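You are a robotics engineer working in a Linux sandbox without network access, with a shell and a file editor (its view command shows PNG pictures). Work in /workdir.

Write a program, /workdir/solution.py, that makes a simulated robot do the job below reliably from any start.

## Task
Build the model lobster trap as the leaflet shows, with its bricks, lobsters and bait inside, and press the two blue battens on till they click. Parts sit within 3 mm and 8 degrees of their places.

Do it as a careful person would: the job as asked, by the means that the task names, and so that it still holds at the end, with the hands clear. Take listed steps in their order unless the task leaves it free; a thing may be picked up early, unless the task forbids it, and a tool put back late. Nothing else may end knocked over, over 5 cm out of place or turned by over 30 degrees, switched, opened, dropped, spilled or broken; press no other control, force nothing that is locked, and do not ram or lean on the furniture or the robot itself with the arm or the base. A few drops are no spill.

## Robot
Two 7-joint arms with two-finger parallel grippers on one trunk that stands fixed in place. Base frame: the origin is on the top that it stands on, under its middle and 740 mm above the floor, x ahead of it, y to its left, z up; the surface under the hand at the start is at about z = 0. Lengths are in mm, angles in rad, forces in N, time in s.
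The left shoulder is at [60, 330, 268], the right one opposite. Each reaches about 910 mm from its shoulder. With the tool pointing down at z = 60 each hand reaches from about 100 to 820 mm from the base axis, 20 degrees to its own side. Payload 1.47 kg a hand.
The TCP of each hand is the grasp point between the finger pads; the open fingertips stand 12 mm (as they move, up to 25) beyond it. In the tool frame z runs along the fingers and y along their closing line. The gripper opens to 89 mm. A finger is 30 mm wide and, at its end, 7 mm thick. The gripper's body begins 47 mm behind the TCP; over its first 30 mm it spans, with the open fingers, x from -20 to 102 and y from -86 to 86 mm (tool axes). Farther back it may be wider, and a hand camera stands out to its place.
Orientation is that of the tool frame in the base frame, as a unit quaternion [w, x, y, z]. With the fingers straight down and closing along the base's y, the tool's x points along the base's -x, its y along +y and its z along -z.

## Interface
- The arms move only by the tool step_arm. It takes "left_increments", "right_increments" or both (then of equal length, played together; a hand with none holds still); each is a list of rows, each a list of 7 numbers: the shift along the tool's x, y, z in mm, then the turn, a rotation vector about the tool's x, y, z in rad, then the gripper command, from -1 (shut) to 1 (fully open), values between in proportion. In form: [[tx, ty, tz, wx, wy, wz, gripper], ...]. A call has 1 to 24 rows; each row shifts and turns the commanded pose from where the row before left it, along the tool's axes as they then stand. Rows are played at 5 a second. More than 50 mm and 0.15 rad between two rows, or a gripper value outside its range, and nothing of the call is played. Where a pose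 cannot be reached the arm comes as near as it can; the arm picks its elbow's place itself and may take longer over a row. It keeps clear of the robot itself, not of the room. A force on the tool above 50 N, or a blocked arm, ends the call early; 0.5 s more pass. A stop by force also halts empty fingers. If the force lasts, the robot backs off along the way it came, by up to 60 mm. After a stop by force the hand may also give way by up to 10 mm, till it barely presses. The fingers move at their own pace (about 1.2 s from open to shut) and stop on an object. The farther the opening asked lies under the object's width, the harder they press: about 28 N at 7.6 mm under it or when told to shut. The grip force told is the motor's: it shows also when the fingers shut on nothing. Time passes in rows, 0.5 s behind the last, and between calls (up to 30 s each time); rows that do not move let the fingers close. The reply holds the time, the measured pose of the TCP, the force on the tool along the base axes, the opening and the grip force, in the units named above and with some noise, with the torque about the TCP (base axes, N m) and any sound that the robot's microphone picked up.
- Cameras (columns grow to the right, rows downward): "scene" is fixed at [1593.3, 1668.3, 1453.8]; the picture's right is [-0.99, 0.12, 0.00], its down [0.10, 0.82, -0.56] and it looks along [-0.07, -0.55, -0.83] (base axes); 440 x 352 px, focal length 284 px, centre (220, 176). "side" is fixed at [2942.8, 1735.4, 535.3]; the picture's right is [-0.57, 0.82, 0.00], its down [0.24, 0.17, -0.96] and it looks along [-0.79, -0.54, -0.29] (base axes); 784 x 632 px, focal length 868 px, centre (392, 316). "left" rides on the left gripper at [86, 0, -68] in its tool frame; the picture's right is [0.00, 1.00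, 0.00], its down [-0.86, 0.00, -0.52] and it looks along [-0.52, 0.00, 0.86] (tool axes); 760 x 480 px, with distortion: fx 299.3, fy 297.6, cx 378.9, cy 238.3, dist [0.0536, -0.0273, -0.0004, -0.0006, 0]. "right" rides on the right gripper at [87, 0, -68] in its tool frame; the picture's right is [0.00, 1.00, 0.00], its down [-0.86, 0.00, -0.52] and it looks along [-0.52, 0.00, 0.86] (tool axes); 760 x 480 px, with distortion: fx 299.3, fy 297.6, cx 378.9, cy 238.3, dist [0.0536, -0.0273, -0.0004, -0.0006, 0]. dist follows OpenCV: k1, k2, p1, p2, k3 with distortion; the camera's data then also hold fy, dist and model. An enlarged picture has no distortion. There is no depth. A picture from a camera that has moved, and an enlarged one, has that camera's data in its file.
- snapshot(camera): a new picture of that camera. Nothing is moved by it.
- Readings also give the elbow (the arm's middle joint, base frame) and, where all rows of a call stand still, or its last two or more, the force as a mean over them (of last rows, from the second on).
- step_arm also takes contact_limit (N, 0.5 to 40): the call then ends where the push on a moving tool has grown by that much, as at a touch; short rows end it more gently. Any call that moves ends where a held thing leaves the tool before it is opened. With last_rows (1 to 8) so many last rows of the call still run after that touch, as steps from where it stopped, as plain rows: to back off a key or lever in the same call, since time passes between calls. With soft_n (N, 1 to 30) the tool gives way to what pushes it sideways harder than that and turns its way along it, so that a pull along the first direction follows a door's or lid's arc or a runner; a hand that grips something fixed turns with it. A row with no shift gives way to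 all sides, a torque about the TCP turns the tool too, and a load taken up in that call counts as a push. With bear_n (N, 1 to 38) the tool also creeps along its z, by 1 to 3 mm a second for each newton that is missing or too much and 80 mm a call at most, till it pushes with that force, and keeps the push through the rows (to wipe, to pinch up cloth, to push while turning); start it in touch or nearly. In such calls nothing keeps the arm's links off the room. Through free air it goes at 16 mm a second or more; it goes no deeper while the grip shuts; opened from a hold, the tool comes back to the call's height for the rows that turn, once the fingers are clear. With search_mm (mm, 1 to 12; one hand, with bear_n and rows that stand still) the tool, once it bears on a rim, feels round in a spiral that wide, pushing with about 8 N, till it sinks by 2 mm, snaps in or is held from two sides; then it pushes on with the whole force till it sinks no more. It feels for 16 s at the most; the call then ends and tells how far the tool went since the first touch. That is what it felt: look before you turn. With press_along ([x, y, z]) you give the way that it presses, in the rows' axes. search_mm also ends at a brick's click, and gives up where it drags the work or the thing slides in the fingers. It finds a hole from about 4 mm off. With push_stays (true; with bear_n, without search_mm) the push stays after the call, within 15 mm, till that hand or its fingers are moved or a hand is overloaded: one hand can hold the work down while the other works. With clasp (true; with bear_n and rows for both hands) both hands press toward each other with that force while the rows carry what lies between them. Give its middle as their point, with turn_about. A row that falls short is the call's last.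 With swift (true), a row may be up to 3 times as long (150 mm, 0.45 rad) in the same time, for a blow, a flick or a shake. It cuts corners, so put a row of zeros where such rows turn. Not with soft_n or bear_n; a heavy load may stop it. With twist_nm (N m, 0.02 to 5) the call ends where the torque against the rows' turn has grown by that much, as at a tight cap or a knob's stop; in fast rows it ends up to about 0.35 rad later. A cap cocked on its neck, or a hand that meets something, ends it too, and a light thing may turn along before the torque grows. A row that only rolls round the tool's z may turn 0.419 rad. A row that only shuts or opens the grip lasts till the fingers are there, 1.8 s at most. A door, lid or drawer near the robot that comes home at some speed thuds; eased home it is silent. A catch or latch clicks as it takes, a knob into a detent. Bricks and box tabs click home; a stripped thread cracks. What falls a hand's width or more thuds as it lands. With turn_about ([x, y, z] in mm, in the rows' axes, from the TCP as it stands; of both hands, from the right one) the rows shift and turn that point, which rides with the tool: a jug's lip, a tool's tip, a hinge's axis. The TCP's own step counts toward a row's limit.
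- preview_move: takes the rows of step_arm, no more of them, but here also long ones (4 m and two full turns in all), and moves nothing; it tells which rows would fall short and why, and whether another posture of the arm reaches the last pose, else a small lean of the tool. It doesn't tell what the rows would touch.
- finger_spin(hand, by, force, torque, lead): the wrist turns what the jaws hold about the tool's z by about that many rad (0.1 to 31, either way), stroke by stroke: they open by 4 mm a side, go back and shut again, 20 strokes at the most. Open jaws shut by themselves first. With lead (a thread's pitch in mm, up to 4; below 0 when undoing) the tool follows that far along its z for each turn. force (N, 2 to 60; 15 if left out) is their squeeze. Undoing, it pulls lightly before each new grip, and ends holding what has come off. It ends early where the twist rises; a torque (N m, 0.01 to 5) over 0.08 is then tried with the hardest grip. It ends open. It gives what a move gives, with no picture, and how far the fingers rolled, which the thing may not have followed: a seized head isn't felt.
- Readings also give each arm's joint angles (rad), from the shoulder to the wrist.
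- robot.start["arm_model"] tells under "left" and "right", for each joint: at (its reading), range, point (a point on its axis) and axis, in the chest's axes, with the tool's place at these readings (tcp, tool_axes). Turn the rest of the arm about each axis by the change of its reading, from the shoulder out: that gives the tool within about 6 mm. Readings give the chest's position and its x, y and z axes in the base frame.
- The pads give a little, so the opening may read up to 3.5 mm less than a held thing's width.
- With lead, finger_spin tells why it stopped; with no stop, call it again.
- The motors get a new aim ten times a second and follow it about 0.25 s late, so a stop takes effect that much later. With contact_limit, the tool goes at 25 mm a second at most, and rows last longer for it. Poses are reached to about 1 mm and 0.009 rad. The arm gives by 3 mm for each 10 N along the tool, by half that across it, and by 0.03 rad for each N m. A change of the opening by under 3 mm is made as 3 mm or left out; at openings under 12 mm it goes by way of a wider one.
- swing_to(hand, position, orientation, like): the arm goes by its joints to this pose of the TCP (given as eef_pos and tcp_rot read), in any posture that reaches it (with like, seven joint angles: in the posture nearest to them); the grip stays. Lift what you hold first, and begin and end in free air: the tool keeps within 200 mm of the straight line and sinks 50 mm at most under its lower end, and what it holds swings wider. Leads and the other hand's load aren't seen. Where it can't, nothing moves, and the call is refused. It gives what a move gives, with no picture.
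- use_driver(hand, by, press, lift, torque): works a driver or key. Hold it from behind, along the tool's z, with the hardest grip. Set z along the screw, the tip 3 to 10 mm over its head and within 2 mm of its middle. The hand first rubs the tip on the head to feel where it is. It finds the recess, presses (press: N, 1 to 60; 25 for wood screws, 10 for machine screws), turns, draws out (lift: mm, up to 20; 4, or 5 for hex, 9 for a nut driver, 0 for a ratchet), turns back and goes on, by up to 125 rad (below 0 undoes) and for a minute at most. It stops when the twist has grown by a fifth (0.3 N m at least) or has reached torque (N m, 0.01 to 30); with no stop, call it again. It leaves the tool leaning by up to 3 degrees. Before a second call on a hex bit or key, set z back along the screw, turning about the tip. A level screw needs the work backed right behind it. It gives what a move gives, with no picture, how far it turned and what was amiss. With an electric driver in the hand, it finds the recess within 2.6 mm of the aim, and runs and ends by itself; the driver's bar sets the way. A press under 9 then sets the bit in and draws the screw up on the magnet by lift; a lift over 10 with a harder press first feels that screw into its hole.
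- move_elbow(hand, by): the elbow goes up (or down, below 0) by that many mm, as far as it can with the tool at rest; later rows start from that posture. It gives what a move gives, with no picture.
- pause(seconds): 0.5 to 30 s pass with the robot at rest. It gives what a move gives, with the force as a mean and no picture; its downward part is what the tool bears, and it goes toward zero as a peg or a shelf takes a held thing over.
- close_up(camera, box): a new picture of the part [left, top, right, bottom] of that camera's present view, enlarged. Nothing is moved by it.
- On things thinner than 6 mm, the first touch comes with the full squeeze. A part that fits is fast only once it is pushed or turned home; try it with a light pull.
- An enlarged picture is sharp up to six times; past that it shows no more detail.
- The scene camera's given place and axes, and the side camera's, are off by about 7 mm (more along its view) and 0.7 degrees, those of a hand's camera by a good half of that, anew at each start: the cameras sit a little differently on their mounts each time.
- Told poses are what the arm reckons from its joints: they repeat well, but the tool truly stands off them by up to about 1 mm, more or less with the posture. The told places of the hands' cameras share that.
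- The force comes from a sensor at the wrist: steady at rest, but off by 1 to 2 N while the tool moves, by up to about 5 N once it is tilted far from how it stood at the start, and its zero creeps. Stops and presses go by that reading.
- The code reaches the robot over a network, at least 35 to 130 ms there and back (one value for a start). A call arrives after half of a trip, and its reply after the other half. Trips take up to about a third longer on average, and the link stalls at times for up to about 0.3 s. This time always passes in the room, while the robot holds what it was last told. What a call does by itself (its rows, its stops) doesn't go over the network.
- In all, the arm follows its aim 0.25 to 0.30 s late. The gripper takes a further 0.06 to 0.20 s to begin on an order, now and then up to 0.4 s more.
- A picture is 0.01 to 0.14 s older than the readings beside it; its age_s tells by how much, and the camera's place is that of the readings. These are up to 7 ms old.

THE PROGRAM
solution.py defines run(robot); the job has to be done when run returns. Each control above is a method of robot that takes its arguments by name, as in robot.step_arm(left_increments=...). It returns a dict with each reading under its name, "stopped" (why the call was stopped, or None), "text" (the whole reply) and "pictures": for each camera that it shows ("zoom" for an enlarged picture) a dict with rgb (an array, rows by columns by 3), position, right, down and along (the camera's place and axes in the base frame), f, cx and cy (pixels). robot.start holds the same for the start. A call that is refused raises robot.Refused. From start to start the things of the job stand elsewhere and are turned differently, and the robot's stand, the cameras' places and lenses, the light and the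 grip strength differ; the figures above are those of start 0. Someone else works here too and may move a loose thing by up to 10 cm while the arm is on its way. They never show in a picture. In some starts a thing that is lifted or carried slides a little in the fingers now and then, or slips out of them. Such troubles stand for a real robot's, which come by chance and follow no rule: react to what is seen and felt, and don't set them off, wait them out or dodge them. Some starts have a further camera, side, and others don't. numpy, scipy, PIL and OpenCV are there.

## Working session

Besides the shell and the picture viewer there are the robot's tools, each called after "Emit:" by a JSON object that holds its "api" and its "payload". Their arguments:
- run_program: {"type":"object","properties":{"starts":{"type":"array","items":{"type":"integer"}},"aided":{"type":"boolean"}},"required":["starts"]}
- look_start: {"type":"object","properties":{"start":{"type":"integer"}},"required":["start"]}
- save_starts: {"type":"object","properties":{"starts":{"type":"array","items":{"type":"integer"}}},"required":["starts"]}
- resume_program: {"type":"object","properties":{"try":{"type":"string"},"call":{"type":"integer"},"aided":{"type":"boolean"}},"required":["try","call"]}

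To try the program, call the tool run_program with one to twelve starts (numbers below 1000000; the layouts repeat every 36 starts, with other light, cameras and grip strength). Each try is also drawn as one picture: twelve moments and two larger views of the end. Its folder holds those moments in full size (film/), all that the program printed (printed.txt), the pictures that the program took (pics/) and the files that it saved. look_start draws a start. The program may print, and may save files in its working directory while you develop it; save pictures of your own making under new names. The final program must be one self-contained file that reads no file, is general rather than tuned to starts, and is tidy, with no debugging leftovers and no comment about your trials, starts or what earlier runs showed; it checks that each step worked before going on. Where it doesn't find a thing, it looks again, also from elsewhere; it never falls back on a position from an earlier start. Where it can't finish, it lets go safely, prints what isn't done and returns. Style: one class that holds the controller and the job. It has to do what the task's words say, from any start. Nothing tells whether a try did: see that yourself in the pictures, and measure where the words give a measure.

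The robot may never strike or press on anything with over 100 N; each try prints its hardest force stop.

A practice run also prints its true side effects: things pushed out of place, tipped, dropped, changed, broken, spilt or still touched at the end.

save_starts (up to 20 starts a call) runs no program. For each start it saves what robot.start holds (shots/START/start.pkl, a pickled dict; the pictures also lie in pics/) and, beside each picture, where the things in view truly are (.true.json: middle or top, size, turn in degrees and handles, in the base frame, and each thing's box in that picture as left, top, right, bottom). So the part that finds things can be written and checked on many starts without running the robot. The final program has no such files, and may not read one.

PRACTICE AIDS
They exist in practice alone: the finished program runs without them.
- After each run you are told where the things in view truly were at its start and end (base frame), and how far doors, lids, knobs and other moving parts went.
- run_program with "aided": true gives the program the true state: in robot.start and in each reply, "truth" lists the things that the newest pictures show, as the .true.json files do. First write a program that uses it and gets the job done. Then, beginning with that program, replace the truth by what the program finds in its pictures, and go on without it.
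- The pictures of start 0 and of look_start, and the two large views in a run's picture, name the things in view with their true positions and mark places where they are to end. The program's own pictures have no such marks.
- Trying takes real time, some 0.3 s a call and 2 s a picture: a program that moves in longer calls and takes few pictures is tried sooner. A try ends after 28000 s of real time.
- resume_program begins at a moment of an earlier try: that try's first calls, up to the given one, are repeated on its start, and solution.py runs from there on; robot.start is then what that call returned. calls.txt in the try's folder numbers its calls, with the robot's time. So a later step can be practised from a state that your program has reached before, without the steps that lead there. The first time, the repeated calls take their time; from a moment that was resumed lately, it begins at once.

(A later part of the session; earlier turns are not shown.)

```bash
cd /workdir && sed -n 1,420p src/f_job.py
```

```text
# ---------------------------------------------------------------- the controller and the job

DOWN = np.diag([-1.0, 1.0, -1.0])
REACH = np.array([(60, -760), (920, -760), (920, 760), (60, 760)], np.float32)
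SWING_LEVEL = 330
MOST_SWIVEL, MOST_SAG = 1.3, 130
MEETING = np.array([480.0, 0, 200])
GONE, SEEN, SURE = 0.55, 0.7, 0.85
NEARLY_HOME = 4
HARDEST = 41
AWKWARD, REGRIP = 3.5, 2
ATTEMPTS, MOVES = 10, 45
TRUNK = shape([lathe(0, 0, [(60, 0), (60, 900)], 8)] + [lathe(60, 330 * s, [(65, 0), (65, 300)], 8) for s in SIDES])
FIXTURES = {"leaflet": 1, "tray": 2}
STOCK = {**FIXTURES, **{name: len(KINDS[name].seats) for name in PARTS}}


class Setback(Exception):
    """Something did not go as planned."""


class NoWay(Setback):
    """An arm can't get to a pose."""


class DeadEnd(Exception):
    """The job can't be finished."""


def middle_of(thing):
    return apply(thing.pose, thing.sort.shape.middle)


def corners_of(thing, margin=0):
    """The corners of a thing's bounding box, widened by a margin."""
    corners = thing.sort.shape.corners
    return apply(thing.pose, box(*zip(corners.min(0) - margin, corners.max(0) + margin), spacing=1e3).corners)


def seated(sort, where, seat):
    """Whether a part sits in a seat; a batten stands a little proud till it is pressed."""
    return pose_gap(sort, where, seat) < (4 if sort.name == "batten" else 3)


def clicked_home(thing):
    return thing.seat is not None and thing.sort.name == "batten"


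def levelled(where):
    """The nearest pose that stands level on the table."""
    return pose(where[:3, 3] * (1, 1, 0), yaw=np.arctan2(where[1, 0], where[0, 0]))


class TrapBuilder:
    """Builds the model lobster trap: one hand carries each part while the camera of the other one watches."""

    def __init__(self, robot):
        start = robot.start
        chest = pose(start["chest position"], upright(np.transpose(start["chest axes"])))
        self.robot = robot
        self.readings = dict(start)
        self.arm = {hand: arm_of(start["arm_model"][hand], chest) for hand in HANDS}
        self.lens = {hand: start["pictures"][hand] for hand in HANDS}
        self.mount = {hand: np.zeros(6) for hand in HANDS}
        self.cast = {hand: np.zeros(2) for hand in HANDS}
        self.aim = {hand: self.tool(hand) for hand in HANDS}
        self.opening = dict.fromkeys(HANDS, OPEN)
        self.things = []
        self.floor = None
        self.assembly = KINDS["floor"].shape
        self.table = REACH
        self.bare_table = None
        self.load = None
        self.focus = MEETING
        self.shunned = []
        self.clicked = False
        self.jostled = False

    # ------------------------------------------------------------ readings and what is known

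    def call(self, control, **arguments):
        """Uses one of the robot's controls, listens for a click, and notices a part that has left the fingers."""
        try:
            reply = getattr(self.robot, control)(**arguments)
        except self.robot.Refused as refusal:
            raise NoWay(f"{control} was refused: {refusal}") from refusal
        self.readings.update(reply)
        heard = " ".join(line for line in reply["text"].splitlines() if line.startswith("heard"))
        self.clicked = self.clicked or "snap" in heard or "click" in heard
        load = self.load
        if load and self.readings[load.hand + "_finger_gap"] < load.gap / 2:
            self.load, self.focus = None, self.tool(load.hand)[:3, 3]
            self.forget([load.thing])
            raise Setback(f"the {load.thing.sort.name} slipped out of the fingers")
        return reply

    def tool(self, hand):
        w, x, y, z = self.readings[hand + "_tcp_rot"]
        return pose(self.readings[hand + "_eef_pos"], Rotation.from_quat([x, y, z, w]).as_matrix())

    def joints(self, hand):
        return np.array(self.readings[hand + "_joint angles"], float)

    def gap(self, hand):
        return int(np.clip(round(self.readings[hand + "_finger_gap"]), 0, OPEN))

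    def carries(self, hand):
        return self.load is not None and self.load.hand == hand

    def all_but(self, *skipped):
        return [thing for thing in self.things if all(thing is not each for each in skipped)]

    def bodies(self, *skipped):
        """Shapes and poses of the things that stand somewhere, but for the skipped ones."""
        return [(thing.sort.shape, thing.pose) for thing in self.all_but(*skipped, self.load and self.load.thing)]

    def screens(self, point, *skipped):
        """The bodies that may hide something near a point."""
        return [(form, where, 0) for form, where in self.bodies(*skipped)
                if np.linalg.norm(apply(where, form.middle) - point) < form.radius + 220]

    def loose(self, name=None):
        """The things that are neither in the trap nor in a hand."""
        return [thing for thing in self.all_but(self.floor, self.load and self.load.thing)
                if thing.seat is None and name in (None, thing.sort.name)]

    def fitted(self):
        return [thing for thing in self.things if thing.seat is not None]

    def built(self):
        """The wooden parts of the trap as far as it stands."""
        return [self.floor] + [thing for thing in self.fitted() if thing.sort.shape.colours == WOOD]

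    def open_seats(self):
        """The sorts and seats of the parts that aren't fitted, in the leaflet's order."""
        return [(KINDS[name], seat) for name in PARTS for seat in KINDS[name].seats
                if all(thing.seat is not seat for thing in self.things)]

    def note(self, sort, where, stray=False):
        self.things.append(Record(sort=sort, pose=where, seat=None, stray=stray))
        return self.things[-1]

    def forget(self, things):
        self.things = self.all_but(*things)

    def move_floor(self, where):
        self.floor.pose = levelled(where)
        for thing in self.fitted():
            thing.pose = self.floor.pose @ thing.seat

    def set_seat(self, thing, seat):
        """Notes that a part is fitted into a seat, or into none any more."""
        thing.seat = seat
        self.move_floor(self.floor.pose)
        self.assembly = joined([(each.sort.shape, invert(self.floor.pose) @ each.pose) for each in self.built()])

    # ------------------------------------------------------------ moving the arms

    def send(self, hand, rows, **options):
        """Plays twists as rows and tells whether all of them ran."""
        grip = 2 * self.opening[hand] / OPEN - 1
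        rows, stopped = [[*map(float, row), grip] for row in rows], None
        for first in range(0, len(rows), 24):
            stopped = stopped or self.call("step_arm", **{hand + "_increments": rows[first:first + 24]}, **options)["stopped"]
        if stopped:
            self.aim[hand] = self.tool(hand)
        return not stopped

    def play(self, hand, path, **options):
        start, self.aim[hand] = self.aim[hand], path[-1]
        return self.send(hand, [twist_between(a, b) for a, b in zip([start] + path, path)], **options)

    def feel_to(self, hand, target, step=5.0, force=8):
        """Moves slowly from where the tool truly is to a pose, and tells whether nothing was touched on the way."""
        self.aim[hand] = self.tool(hand)
        return self.play(hand, glide(self.aim[hand], target, step), contact_limit=force)

    def set_fingers(self, hand, opening):
        self.opening[hand] = opening
        self.send(hand, np.zeros((1, 6)))

    def outline(self, hand):
        """Points on the hand and on what it carries, in the tool's axes."""
        points = [thinned(part, 250) for part in hand_points(self.gap(hand), self.gap(hand))]
        if self.carries(hand):
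            form = self.load.thing.sort.shape
            points.append(apply(self.load.pose, np.vstack([form.corners, thinned(form.edges[:, :3], 150)])))
        return np.vstack(points)

    def lifted(self, hand, tool, level=CRUISE):
        """A tool pose, raised till all of the hand and its load is above a level."""
        return shifted(tool, Z * max(0, level - apply(tool, self.outline(hand))[:, 2].min()))

    def balls(self, hand, joints):
        """Balls that cover an arm with its hand and load, for rows of joint angles."""
        own = HAND_BALLS
        if self.carries(hand):
            corners = corners_of(Record(sort=self.load.thing.sort, pose=self.load.pose))
            own = np.vstack([own, np.c_[corners, np.full(len(corners), 20)]])
        arm = self.arm[hand]
        return np.concatenate([link_balls(arm, joints), moved_balls(arm_state(arm, joints)[0], own)], 1)

    def tall(self):
        """Balls along the upper edges of the leaflet, which stands as high as the shoulders."""
        points = np.vstack([apply(sheet.pose, sheet.sort.shape.edges[::5, :3]) for sheet in self.loose("leaflet")] + [Z * 1e4])
        return np.pad(points[points[:, 2] > 170], ((0, 0), (0, 1)))

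    def surroundings(self):
        """Height maps that keep the hands, and the arms' links, off everything that stands round them."""
        bodies = self.bodies()
        return relief(bodies + [(TRUNK, pose())], (400, 0), 900, 10, 18), relief(bodies, (400, 0), 900, 15, 62)

    def margins(self, hand, tools, joints, grounds, others):
        """For poses of an arm: how far (mm) it stays above the things, off the other arm's balls and off the leaflet."""
        points, balls = self.outline(hand), self.balls(hand, joints)
        links = balls[:, 6:19, :3] - Z * balls[:, 6:19, 3:]
        above = headroom(grounds[0], np.array([apply(tool, points) for tool in tools]))
        above = np.minimum(above, headroom(grounds[1], links) + 15)
        return above, ball_gap(balls, others), link_gap(self.arm[hand], joints, self.tall())

    def route(self, hand, target, low, spacing, berth):
        """A path to a pose above the things that the arm can follow freely, or None. It keeps a spacing from the
        other arm, and ends so that the arm can go on down to a low pose a berth away from the leaflet."""
        arm, start, grounds = self.arm[hand], self.aim[hand], self.surroundings()
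        others = self.balls(other(hand), self.joints(other(hand))[None])[0]
        _, (spaced,), (offset,) = self.margins(hand, [start], self.joints(hand)[None], grounds, others)
        least = min(0.1, leeway(arm, self.joints(hand)) - 0.01)
        for level, winding in product((CRUISE, 210, 310), (0, 1, -1)):
            up, over = self.lifted(hand, start, level), self.lifted(hand, target, level)
            rise, across = glide(start, up, 25) + [up], glide(up, over, 42, winding) + [over]
            path = rise + across + glide(over, target, 25) + [target]
            joints = follow(arm, self.joints(hand), path + glide(target, low, 50))
            if joints is None or link_gap(arm, joints[len(path) - 1:], self.tall()).min() < berth:
                continue
            joints = joints[:len(path)]
            if leeway(arm, joints).min() < least or abs(joints[-1, 2]) > MOST_SWIVEL:
                continue
            clear, apart, off = self.margins(hand, path, joints, grounds, others)
            if clear[len(rise):].min() > 12 and apart.min() > min(spacing, spaced - 2) \
                    and off.min() > min(0.6 * berth, offset - 1, berth) and sag(arm, joints[-1]) < MOST_SAG:
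                return path
        return None

    def swing(self, hand, target, swivel=0.0):
        """Goes to a pose by the joints, into a new posture. The arm is drawn in while it passes close by the leaflet."""
        arm, joints, stops = self.arm[hand], self.joints(hand), [(target, swivel)]
        if link_gap(arm, np.linspace(joints, postures(arm, target[None], swivel)[0][0], 12)[1:-1], self.tall()).min() < 18:
            stops[:0] = (drawn_in(arm, self.aim[hand], 430), joints[2]), (drawn_in(arm, target, 430), swivel)
        for tool, roll in stops:
            x, y, z, w = Rotation.from_matrix(tool[:3, :3]).as_quat().tolist()
            reply = self.call("swing_to", hand=hand, position=tool[:3, 3].tolist(), orientation=[w, x, y, z],
                              like=postures(arm, tool[None], roll)[0][0].tolist())
            self.aim[hand] = self.tool(hand) if reply["stopped"] else tool
            if reply["stopped"]:
                raise Setback(reply["stopped"])

    def rise(self, hand, level=CRUISE):
        """Lifts the hand straight up, slowly at first, to a level and clear of what stands round it."""
        level = max(level, relief(self.bodies(), self.aim[hand][:3, 3], 45, 5, 5).heights.max() + 15)
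        top = self.lifted(hand, self.aim[hand], level)
        heights = np.cumsum(np.minimum(3 * 1.3 ** np.arange(30), 25))
        path = [shifted(self.aim[hand], Z * z) for z in heights[heights < top[2, 3] - self.aim[hand][2, 3]]]
        if not self.play(hand, path + [top, top]):
            raise Setback("the hand was stopped while it rose")
        self.aim[hand] = self.tool(hand)

    def retreat(self, hand):
        """Draws an empty hand away from what lies between its fingers."""
        if abs(self.aim[hand][2, 1]) > 0.1:
            self.feel_to(hand, backed(self.aim[hand], 100))
        self.rise(hand)

    def raise_elbow(self, hand):
        """Brings the elbow back on top, unless that takes the arm close to the leaflet."""
        arm, joints = self.arm[hand], self.joints(hand)
        way = np.linspace(joints, postures(arm, self.aim[hand][None])[0][0], 4)
        gaps, low = link_gap(arm, way, self.tall()), sag(arm, joints)
        if (2 if gaps[0] < 45 else 6) < low < MOST_SAG and gaps[1:].min() > min(gaps[0], 20) and abs(joints[2]) < MOST_SWIVEL:
            self.call("move_elbow", hand=hand, by=float(low + 10))

    def travel(self, hand, target, make_way=True, low=None):
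        """Goes to a pose above the things. If need be the other arm makes way, and this one swings into a new posture."""
        low = target if low is None else low
        joints, _, gaps = clear_postures(self.arm[hand], np.array([target, low]), self.tall())
        spacing, berth, swivel = 20, np.clip(0.8 * gaps.min() - 3, -2, 20), max(joints[:, 2], key=abs)
        path = self.route(hand, target, low, spacing, berth)
        if path is None and make_way and not self.carries(other(hand)):
            crowded = np.linalg.norm((target[:3, 3] - self.arm[other(hand)].points[0])[:2]) < 290
            self.park(other(hand), False, crowded)
            spacing = 0 if crowded else spacing
            path = self.route(hand, target, low, spacing, berth)
        if path is None:
            self.rise(hand, SWING_LEVEL)
            self.swing(hand, drawn_in(self.arm[hand], self.lifted(hand, target, SWING_LEVEL), 570), swivel)
            path = self.route(hand, target, low, spacing, np.clip(berth - 6, -2, 4))
        if path is None or not self.play(hand, path) or np.linalg.norm((self.tool(hand) - target)[:3, 3]) > 15:
            self.aim[hand] = self.tool(hand)
            raise NoWay("there is no free way for the arm")
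        self.raise_elbow(hand)

    def hover(self, hand, low, standoff=0):
        """Goes to a pose clear above the things, from which the hand can come down to a low one."""
        tool = self.lifted(hand, backed(low, standoff))
        lack = 15 - headroom(self.surroundings()[0], apply(tool, self.outline(hand)))
        self.travel(hand, shifted(tool, Z * max(lack, 0)), low=low)

    @contextmanager
    def trying(self, tool):
        """Shuns a tool pose from now on if what is done there fails."""
        try:
            yield
        except Setback:
            self.shunned.append(tool)
            raise

    def park(self, hand, make_way=True, far=False):
        """Takes a hand out of the way; far, the whole arm leans aside and leaves room round its shoulder."""
        place = np.multiply((-20, 790, 490) if far else (380, 520, 380), (1, HANDS[hand], 1))
        options = np.array([pose(place, DOWN, yaw) for yaw in np.arange(12) * np.pi / 6])
        joints, room = postures(self.arm[hand], options)
        target = options[np.argmin(np.abs(joints[:, 6] - self.joints(hand)[6]) + 100 * (room < 0.3))]
        if far:
            self.rise(hand, SWING_LEVEL)
            self.swing(hand, target)
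        else:
            self.travel(hand, target, make_way)

    # ------------------------------------------------------------ looking

    def look(self, hand, points=None):
        """A view from a hand's camera, enlarged to hold the points."""
        lens = self.lens[hand]
        size = np.array(lens["rgb"].shape[1::-1])
        low, high = np.zeros(2), size
        if points is not None:
            local = apply(invert(self.tool(hand) @ CAMERA), points)
            pixels = np.clip(local[:, :2] / np.maximum(local[:, 2:], 1) * lens["f"] + (lens["cx"], lens["cy"]), 0, size)
            half = size / 2 * np.clip(((np.ptp(pixels, axis=0) + 30) / size).max(), 0.2, 1)
            centre = np.clip((pixels.min(0) + pixels.max(0)) / 2, half, size - half)
            low, high = centre - half, centre + half
        box_ = [int(round(value)) for value in (*low, *high)]
        picture = self.call("close_up", camera=hand, box=box_)["pictures"]["zoom"]
        blockers = [(hand_shape(self.gap(each)), self.tool(each), 1.5) for each in HANDS]
        view = view_of(picture, blockers + [(CAMERA_SHAPE, self.tool(other(hand)), 3)])
        view.hand, view.pose, view.cast = hand, twisted(view.told, self.mount[hand]), self.cast[hand]
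        return view

    def viewpoints(self, hand, point, distances, elevations, others):
        """The poses from which a hand's camera can look at a point, with the arm's joint angles and leeway there."""
        tools = np.array([looking(point, distance, heading, np.radians(elevation), 0.1) for distance in distances
                          for elevation in elevations for heading in np.arange(18) * np.pi / 9])
        joints, room = postures(self.arm[hand], tools)
        clear, apart, off = self.margins(hand, tools, joints, self.surroundings(), others)
        good = (room > 0.25) & (clear > 25) & (apart > 35) & (off > 15)
        return tools[good], joints[good], room[good]

    def inspect(self, point, radius, count=3, hands=None):
        """Views of a spot from several sides, taken by the hand that gets round it best."""
        others = self.balls(self.load.hand, self.joints(self.load.hand)[None])[0] if self.load else np.zeros((1, 4))
        for farther, elevation in ((1, 62), (1.3, 50), (1.6, 72)):
            options = {hand: self.viewpoints(hand, point, [farther * max(280, 1.8 * radius)], [elevation], others)
                       for hand in hands or HANDS if not self.carries(hand)}
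            hand = max(options, key=lambda each: len(options[each][0]) + np.tanh(HANDS[each] * point[1] / 200) * 4)
            tools, joints, _ = options[hand]
            if len(tools) > 2:
                break
        order = np.argsort(joints[:, 6] * (1 if self.joints(hand)[6] < 0 else -1))
        self.opening[hand], views = OPEN, []
        for k in sorted({int((n + 0.5) * len(order) / count) for n in range(count)}) if len(order) else ():
            with suppress(NoWay):
                self.travel(hand, tools[order[k]])
                views.append(self.look(hand, point + circle(radius, 12)))
        return views

    def overview(self):
        """Views of the whole table from high above."""
        views = []
        for hand in HANDS:
            self.opening[hand] = OPEN
            self.rise(hand, 360)
        tours = {hand: [looking(np.array([500, side * 270, 0]), 520, np.radians(-side * heading), np.radians(70), 0.1)
                        for heading in (35, 120, 210, 300)] for hand, side in HANDS.items()}
        for hand in sorted(HANDS, key=lambda each: -HANDS[each] * self.aim[each][1, 3]):
            self.swing(hand, tours[hand][0])
        for hand in HANDS:
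            for tool in tours[hand]:
                self.travel(hand, tool)
                views.append(self.look(hand))
            self.cast[hand][:] = colour_cast(views[-len(tours[hand]):])
            self.park(hand)
        return views

    def calibrate(self, views):
        """Learns from views of the floor how the two cameras sit on their mounts."""
        form, where, sights = self.assembly, self.floor.pose, []
        for view in views:
            others = self.screens(where[:3, 3], *self.built())
            fit = fit_pose(form, where, [view], others, doubt(where, 6, 0.5, 0.012, 0.002))
            fit = fit_pose(form, fit.pose, [view], others, doubt(where, 1.5, 2, 0.004, 0.006))
            if fit.count > 200 and fit.share > 0.4:
                fit.pose = view.told @ invert(view.pose) @ fit.pose
                sights.append((view.hand, view.told, fit))
        if len({hand for hand, _, _ in sights}) < 2:
            raise Setback("the cameras don't both show the trap's floor")
        self.mount, where = mount_errors(sights, where)
        self.move_floor(where)
        for view in views:
            view.pose = twisted(view.told, self.mount[view.hand])

    def inset(self, point):
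        """How far a point lies inside the table's outline."""
        return cv2.pointPolygonTest(np.float32(self.table), (float(point[0]), float(point[1])), True)

    def in_trap(self, point, margin=0):
        return (np.abs(apply(invert(self.floor.pose), point)) < np.abs(self.assembly.corners).max(0) + margin)[:2].all()

    def touches_trap(self, thing):
        return any(self.in_trap(point, 15) for point in apply(thing.pose, thinned(thing.sort.skin, 100)))
```

```bash
cd /workdir && sed -n 421,780p src/f_job.py
```

```text
    def area_round(self, point, radius):
        """The part of the table round a point."""
        disc = np.float32((point + circle(radius, 12))[:, :2])
        size, outline = cv2.intersectConvexConvex(disc, np.float32(self.table))
        return outline.reshape(-1, 2) if size > radius ** 2 / 2 else disc

    def find_floor(self, views, area, least=0.3):
        """Looks for the trap in an area and tells whether it is there."""
        fits = locate(kind("floor", self.assembly, usual=[pose()]), 1, views, area, [])
        if not fits or fits[0].share < least:
            return False
        self.floor = self.floor or self.note(KINDS["floor"], fits[0].pose)
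        self.move_floor(fits[0].pose)
        return True

    def missing(self, name):
        return STOCK[name] - sum(thing.sort.name == name for thing in self.things)

    def gather(self, scenes, names, least=SEEN, fallen=False):
        """Looks in scenes (views, area) for the things of these names that aren't known yet. Gives the doubtful finds."""
        added, finds = True, []
        while added:
            others, added, finds = [(form, where, 0) for form, where in self.bodies()], False, []
            for sort in map(KINDS.get, names):
                for views, area in [scene for scene in scenes if scene[0] and self.missing(sort.name)]:
                    fits = [fit for fit in locate(sort, self.missing(sort.name), views, area, others)
                            if not self.in_trap(apply(fit.pose, sort.shape.middle))]
                    if fallen and sort.seats and not (fits and grade(fits[0]) > SURE + 0.1):
                        fits += locate_fallen(sort, views, area, others)
                    finds += [(sort, fit) for fit in fits if self.inset(apply(fit.pose, sort.shape.middle)) > 10]
            # an end frame has nearly all the edges of the net frame, so it gets the first claim on a place
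            finds.sort(key=lambda find: 0.08 * (find[0].name == "net frame") - grade(find[1]))
            for sort, fit in finds:
                if self.missing(sort.name) and grade(fit) > (SURE if added else least) and \
                        not overlap(sort.shape, fit.pose, self.bodies()):
                    added = bool(self.note(sort, fit.pose, fallen))
        return [Record(sort=sort, pose=fit.pose) for sort, fit in finds if sort.seats and grade(fit) > GONE]

    def survey(self):
        """Finds the trap's floor, the trays, the leaflet and the parts."""
        self.forget(self.loose())
        wide = self.overview()
        self.table = table_outline(wide, REACH)
        if not self.find_floor(wide, self.table):
            raise Setback("the trap's floor isn't to be seen")
        self.calibrate(wide)
        self.gather([(wide, self.table)], FIXTURES)
        self.calibrate(wide + [view for hand in HANDS for view in self.inspect(middle_of(self.floor), 160, 2, [hand])])
        self.bare_table = plan_view(wide, REACH, 0, ("table",))[..., 2] > 0.1
        scenes = [(self.inspect(middle_of(tray), 230), self.area_round(middle_of(tray), 340)) for tray in self.loose("tray")]
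        self.forget(self.loose("tray"))
        self.gather(scenes, PARTS)
        self.gather(scenes, ("tray",))
        self.gather([(wide, self.table)], ("tray",))

    def review(self, point, radius=200, count=3, least=SURE):
        """Looks afresh at all that stands round a point, and more closely at a doubtful find."""
        point = np.r_[point[:2], 20]
        views = self.inspect(point, radius, count)
        if not views:
            return
        scenes = [(views, self.area_round(point, radius + 60))]
        if np.linalg.norm((middle_of(self.floor) - point)[:2]) < radius + 50:
            fit = self.fit_trap(views, 3, self.floor.pose)
            if fit.share > 0.5 or not self.find_floor(views, self.area_round(point, radius + 150), max(fit.share + 0.1, 0.4)):
                self.move_floor(fit.pose if fit.share > 0.35 else self.floor.pose)
        near = [thing for thing in self.loose() if np.linalg.norm((middle_of(thing) - point)[:2]) < radius]
        gone = [thing for thing in near if not (self.refind(thing, views) if thing.stray else self.refit(thing, views, 2))]
        self.forget(gone)
        self.gather(scenes, FIXTURES)
        for thing in gone:
            if thing.sort.name in FIXTURES and self.missing(thing.sort.name):
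                self.things.append(thing)
        doubtful = self.gather(scenes, PARTS, least, True)
        if doubtful and least == SURE:
            self.review(middle_of(doubtful[0]), doubtful[0].sort.shape.radius + 55, 4, (SEEN + SURE) / 2)
        if self.jostled and least == SURE and self.in_trap(point):
            self.audit(views)

    def fit_seated(self, thing, start, views):
        form = thing.sort.shape
        return fit_pose(form, start, views, self.screens(middle_of(thing), thing),
                        doubt(start, 2, 2.5, 2 / form.radius, 3 / form.radius, form.middle))

    def audit(self, views):
        """Once nothing loose can lie on the trap: forgets the fitted parts that two looks don't show in their seats."""
        def sits(part, sights):
            fit = self.fit_seated(part, part.pose, sights)
            return not sights or grade(fit) > GONE and np.linalg.norm(apply(fit.pose - part.pose, part.sort.shape.middle)) < 4

        if any(map(self.missing, PARTS)) or any(self.touches_trap(thing) for thing in self.loose() if thing.sort.seats):
            return
        for thing in self.fitted():
            if not (clicked_home(thing) or self.lying_over(thing, thing.pose) or sits(thing, views)
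                    or sits(thing, self.inspect(middle_of(thing), thing.sort.shape.radius + 55, 4))):
                self.set_seat(thing, None)
                self.forget([thing])
        self.jostled = False

    def refit(self, thing, views, shift):
        """Corrects a standing thing's place from views, and tells whether they show it there."""
        fit = fit_pose(thing.sort.shape, thing.pose, views, self.screens(middle_of(thing), thing),
                       standing_doubt(thing.sort, thing.pose, shift, False))
        if grade(fit) > SEEN:
            thing.pose = fit.pose
        return grade(fit) > SEEN

    def refind(self, thing, views):
        """The same for a thing that may have shifted or tipped in any way."""
        form, others = thing.sort.shape, self.screens(middle_of(thing), thing)
        fit = settle(thing.sort, fit_pose(form, thing.pose, views, others, free_doubt(form, thing.pose, 3)), views, others)
        thing.pose = fit.pose
        return grade(fit) > SURE

    def search(self, name):
        """Looks all over the table, from near the last trouble outward, till no part of a name is missing."""
        spots = [np.array([x, y, 0.0]) for x in (270, 560) for y in (-460, -150, 150, 460) if self.inset((x, y)) > -100]
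        for count in (3, 4):
            for spot in sorted(spots, key=lambda each: np.linalg.norm(each - self.focus)):
                if self.missing(name):
                    self.review(spot, count=count)
        if self.missing(name):
            raise DeadEnd(f"a {name} isn't to be found")

    # ------------------------------------------------------------ choosing how to move a part

    def stance(self, thing, where, among=None, gone=()):
        grounds = grounds_at(self.bodies(thing, *gone), apply(where, thing.sort.shape.middle))
        return stance(thing.sort, where, grounds, self.tall(), self.arm, self.shunned, among)

    def table_room(self, thing):
        """For each cell of the table, how far it is from the table's edge and from anything but one thing."""
        rows, columns = self.bare_table.shape
        heights = relief(self.bodies(thing) + [(TRUNK, pose())], REACH.min(0) + 760, 760, CELL, 0).heights[:columns, :rows]
        return cv2.distanceTransform(np.uint8(self.bare_table.T & (heights == 0)), cv2.DIST_L2, 5) * CELL

    def free_spots(self, thing, axes, room, hands):
        """For each hand, the two best poses in its reach in which a part that is turned so would lie on the bare table.
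        Each comes with the room round it."""
        form, spots = thing.sort.shape, []
        points, half = (thinned(form.edges[:, :3], 120) - form.middle) @ axes.T, int(form.radius / CELL) + 1
        footprint = np.zeros((2 * half + 1,) * 2, np.uint8)
        footprint[tuple(np.rint(points[:, :2] / CELL).astype(int).T + half)] = 1
        room = cv2.erode(room, footprint, borderValue=0).ravel()[self.bare_table.T.ravel()]
        places, height = REACH.min(0) + CELL * np.argwhere(self.bare_table.T), -((form.corners - form.middle) @ axes[2]).min()
        for hand in hands:
            merits = np.minimum(room, 70) - 500 * (room < 10)
            merits -= 0.2 * np.abs(np.linalg.norm(places - self.arm[hand].points[0, :2], axis=1) - 430)
            for _ in range(2):
                best = np.argmax(merits)
                spots.append((placed(thing.sort, axes, np.r_[places[best], height]), room[best]))
                merits[np.linalg.norm(places - places[best], axis=1) < 100] = -np.inf
        return spots

    def layings(self, thing, take, turns, drop):
        """Transfers that let a part go a little above the bare table in one of some turns; in batches, the best spots first."""
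        room, hands = self.table_room(thing), sorted(HANDS, key=lambda each: -HANDS[each] * middle_of(thing)[1])
        for spots in zip(*(self.free_spots(thing, axes, room, hands) for axes in turns)):
            stances = [self.stance(thing, shifted(where, Z * drop), take.groups) for where, around in spots if around >= 10]
            yield [plan for each in stances for plan in islice(transfers(thing.sort, take, each, HANDS), 1)]

    def handover(self, thing, take, give):
        """Transfers that bring a part to its goal by way of the other hand, if need be there and back; or None."""
        for passes in (1, 2) if thing.sort.shape.radius > 60 else ():
            chains = []
            for (hand, side), yaw in product(HANDS.items(), (0, -0.5, 0.5)):
                axes = turn(Z * yaw) @ turn(X * side * np.pi / 4)
                turns = [axes @ turn(Y * np.pi), axes][-passes:]
                stances = [take, *(self.stance(thing, placed(thing.sort, each, MEETING)) for each in turns), give]
                chains += relays(thing.sort, stances, hand if passes == 1 else other(hand))
            if chains:
                return min(chains, key=cost_of)
        return None

    def detour(self, thing, take, give):
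        """A transfer that lays a part on a free spot, turned so that it can be brought to its goal from there, and
        the cost of the whole way; or None. Failing that, one that lets it tip over there."""
        sort, spins = thing.sort, [turn(Z * k * np.pi / 4) for k in range(8)]
        for drop in (0, 8):
            for firsts in self.layings(thing, take, [spin @ rest[:3, :3] for spin in spins for rest in sort.rests], drop):
                options = [(first, first.cost + 1.5 * second.cost) for first in firsts for second in islice(
                    transfers(sort, self.stance(thing, shifted(first.goal, -Z * drop), give.groups), give, HANDS), 1)]
                if options:
                    return min(options, key=lambda option: option[1])
        for tilt in (0.6, 1.25):
            leans = [turn(axis * tilt) @ sort.rests[0][:3, :3] for axis in (X, -X, Y, -Y)[:2 if sort.shape.radius > 60 else 4]]
            for firsts in self.layings(thing, take, [spin @ lean for spin in spins for lean in leans], 9):
                if firsts:
                    return min(firsts, key=lambda first: first.cost), 100
        return None

    def choose(self, sort, goal):
        """The next part of a sort, its transfers, and whether they end at the goal; or None. Stray parts go first."""
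        for stray in (True, False):
            things, options = [thing for thing in self.loose(sort.name) if thing.stray == stray], []
            gives = [self.stance(thing, goal, firm_holds(sort)) for thing in things]
            for thing, give in zip(things, gives):
                options += [(plan.cost, thing, [plan], True)
                            for plan in islice(transfers(sort, self.stance(thing, thing.pose, give.groups), give, HANDS), 1)]
            for thing, give in zip(things, gives):
                if all(option[0] > AWKWARD for option in options) and give.groups \
                        and (take := self.stance(thing, thing.pose)).groups:
                    if plans := self.handover(thing, take, give):
                        options.append((cost_of(plans) + REGRIP, thing, plans, True))
                    elif laying := self.detour(thing, take, give):
                        options.append((laying[1] + REGRIP, thing, laying[:1], False))
            if options:
                return min(options, key=lambda option: option[0])[1:]
        return None

    def shoving(self, thing):
        """A hand, a tool pose and a level shift from it that push a part to where it can be gripped; or None."""
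        middle, bodies, points = middle_of(thing), self.bodies(thing), apply(thing.pose, thing.sort.skin)
        grounds, under = grounds_at(bodies, middle, 220), relief(bodies, middle, 330, 2, -2)
        x, y = np.linalg.svd((points - middle)[:, :2], full_matrices=False)[2][0]
        for length in range(40, 200, 30):
            options = []
            for shift in circle(length, 48) @ turn(Z * np.arctan2(y, x)).T:
                if headroom(under, points + np.linspace(0, shift, 20)[:, None]).min() < -3 or \
                        self.inset(middle + shift) < 55 or not len(tools := pushes(points, shift, grounds)):
                    continue
                if self.stance(thing, shifted(thing.pose, shift * (1 - 15 / length))).groups:
                    options += [(cost + 3 * tool[2, 2], hand, tool, shift) for hand in HANDS
                                for cost, tool in zip(reach_costs(self.arm[hand], tools, self.tall()), tools)
                                if cost < AWKWARD and not any(np.allclose(tool, failed, atol=5) for failed in self.shunned)]
            if options:
                return min(options, key=lambda option: option[0])[1:]
        return None

    def lying_over(self, thing, where, gone=()):
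        """The parts that would be in the way of a thing that is lowered to a pose or lifted from it."""
        height = apply(where, thing.sort.shape.middle)[2]
        return [each for each in self.all_but(thing, *gone) if each.sort.seats and covers(each, thing.sort, where)
                and (each.seat is None or corners_of(each)[:, 2].min() > height)]

    def free(self, thing, where, among, gone):
        """Whether a thing in a pose could be gripped and lifted if some parts were gone."""
        return not self.lying_over(thing, where, gone) and bool(self.stance(thing, where, among, gone).groups)

    def hindrances(self, thing, where, among=None):
        """The parts to take off, in their order, before a thing in a pose is free; None if that won't do."""
        point, gone = apply(where, thing.sort.shape.middle), []

        def distance(part):
            return np.linalg.norm((apply(part.pose, part.sort.skin) - point)[:, :2], axis=1).min()

        while not self.free(thing, where, among, gone):
            near = sorted((each for each in self.all_but(thing, *gone) if each.sort.seats and distance(each) < 90), key=distance)
            parts = self.lying_over(thing, where, gone) or [each for each in near if self.free(thing, where, among, gone + [each])]
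            parts += [each for each in near if corners_of(each)[:, 2].max() > point[2] + 30]
            parts += [top for each in parts for top in self.lying_over(each, each.pose, gone)]
            part = next((each for each in parts if not clicked_home(each) and self.free(each, each.pose, None, gone)), None)
            if not part:
                return None
            gone.append(part)
        return gone

    # ------------------------------------------------------------ taking a part

    def standoff(self, thing, plan):
        """How far the hand has to be backed from a hold for its fingers to be clear of the part."""
        way = (backed(plan.tool, 1) - plan.tool)[:3, 3]
        fingers = apply(thing.pose @ plan.flip @ plan.hold, hand_points(plan.opening, plan.opening)[0])
        return max((corners_of(thing) @ way).max() + 10 - (fingers @ way).min(), 15)

    def seize(self, thing, plan, check):
        """Goes down onto the planned hold, with a last check of the part's place on the way, and shuts the fingers."""
        hand, above = plan.hand, self.standoff(thing, plan)

        def approach(distance, step=5.0):
            return self.feel_to(hand, backed(thing.pose @ plan.flip @ plan.hold, distance), step)

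        if not approach(above):
            raise Setback(f"something is in the way to the {thing.sort.name}")
        check()
        if not (approach(above - 6) and approach(0, 3.5)):
            raise Setback(f"the fingers don't get round the {thing.sort.name}")
        self.set_fingers(hand, 0)
        gap = self.readings[hand + "_finger_gap"]
        if not max(plan.width - 5, 2) < gap < plan.width + 2.5:
            self.set_fingers(hand, plan.opening)
            raise Setback(f"the fingers didn't get hold of the {thing.sort.name}")
        thing.stray = True
        self.load = Record(hand=hand, thing=thing, pose=invert(plan.hold), gap=gap, width=plan.width, seat=None, goal=None,
                           tries=0, origin=self.tool(hand) @ invert(plan.hold))

    def way_out(self, thing, plan):
        """The least level shift after which a part can be lifted without catching on the fitted ones."""
        middle, shifts = middle_of(thing), np.vstack([circle(radius, 12) for radius in (0, 4, 8, 13, 20, 30)])
        ground = relief([(each.sort.shape, each.pose) for each in self.fitted()], middle, 170, 1.5, 3)
        caught = (headroom(ground, apply(thing.pose, thing.sort.skin)[:, None, None] + shifts[:, None]) < -19).mean(0)
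        free, _ = hand_room(grounds_at(self.bodies(thing), middle), plan.width, plan.tool[:3, :3], plan.tool[:3, 3] + shifts)
        return shifts[np.argmin(caught + np.linalg.norm(shifts, axis=1) / np.where(free, 3000, 1))]

    def pick(self, thing, plan, watched):
        """Takes a part up. If its goal is to be watched, the other hand goes there first."""
        hand, planned, self.focus = plan.hand, thing.pose, middle_of(thing)
        close = self.touches_trap(thing)
        aside, self.jostled = self.way_out(thing, plan) * close, self.jostled or close

        def check(shift=1.5):
            if not self.refit(thing, [self.look(hand, corners_of(thing, 25))], shift) or \
                    pose_gap(thing.sort, thing.pose, planned) > 8:
                raise Setback(f"the {thing.sort.name} isn't where it was")

        with self.trying(plan.tool):
            self.opening[hand] = plan.opening
            self.hover(hand, plan.tool, self.standoff(thing, plan))
            if watched:
                with suppress(NoWay):
                    self.watch(other(hand), thing.sort, plan.goal, plan.hold)
            check(3)
            self.seize(thing, plan, check)
        if aside.any():
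            self.feel_to(hand, shifted(self.tool(hand), aside + Z * 3), 2.5, 4)
        self.rise(hand)

    def hand_over(self, first, second):
        """Passes the carried part to the other hand."""
        load, thing, form = self.load, self.load.thing, self.load.thing.sort.shape

        def check():
            sigma = doubt(thing.pose, 1.5, 1.5, 0.01, 0.01, form.middle)
            fit = fit_pose(form, thing.pose, [self.look(second.hand, corners_of(thing, 25))], [], sigma)
            thing.pose = fit.pose if grade(fit) > SEEN else thing.pose

        with self.trying(second.tool):
            self.travel(first.hand, first.goal @ invert(load.pose))
            self.opening[second.hand] = second.opening
            self.travel(second.hand, backed(second.tool, 120), low=second.tool)
            thing.pose = self.tool(first.hand) @ load.pose
            if not self.fit_load([self.look(each, corners_of(thing, 25)) for each in HANDS]):
                raise Setback(f"the {thing.sort.name} isn't to be seen in the hand")
            thing.pose, second.flip = self.tool(first.hand) @ load.pose, invert(first.goal) @ second.tool @ invert(second.hold)
            self.seize(thing, second, check)
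        self.load.origin = self.free_spots(thing, second.goal[:3, :3], self.table_room(thing), [second.hand])[0][0]
        self.set_fingers(first.hand, slack_opening(first.width))
        self.retreat(first.hand)

    def lay_down(self, thing, plan):
        """Takes a part up, lays it on the table as planned, and looks how it has come to lie."""
        self.pick(thing, plan, False)
        self.set_down(plan.goal)
        self.review(self.focus, thing.sort.shape.radius + 90)

    def clear_away(self, thing):
        """Lays a part that is in the way, or hard to get at, on the table."""
        aloft = self.stance(thing, shifted(self.floor.pose @ thing.sort.seats[0], Z * CRUISE), firm_holds(thing.sort))
        laying = self.detour(thing, self.stance(thing, thing.pose), aloft)
        if not laying:
            raise Setback(f"a {thing.sort.name} is in the way and can't be taken off")
        self.set_seat(thing, None)
        self.lay_down(thing, laying[0])

    def shove(self, hand, tool, shift):
        """Pushes a part along with the shut fingertips."""
        self.jostled = True
        with self.trying(tool):
            self.set_fingers(hand, 0)
```

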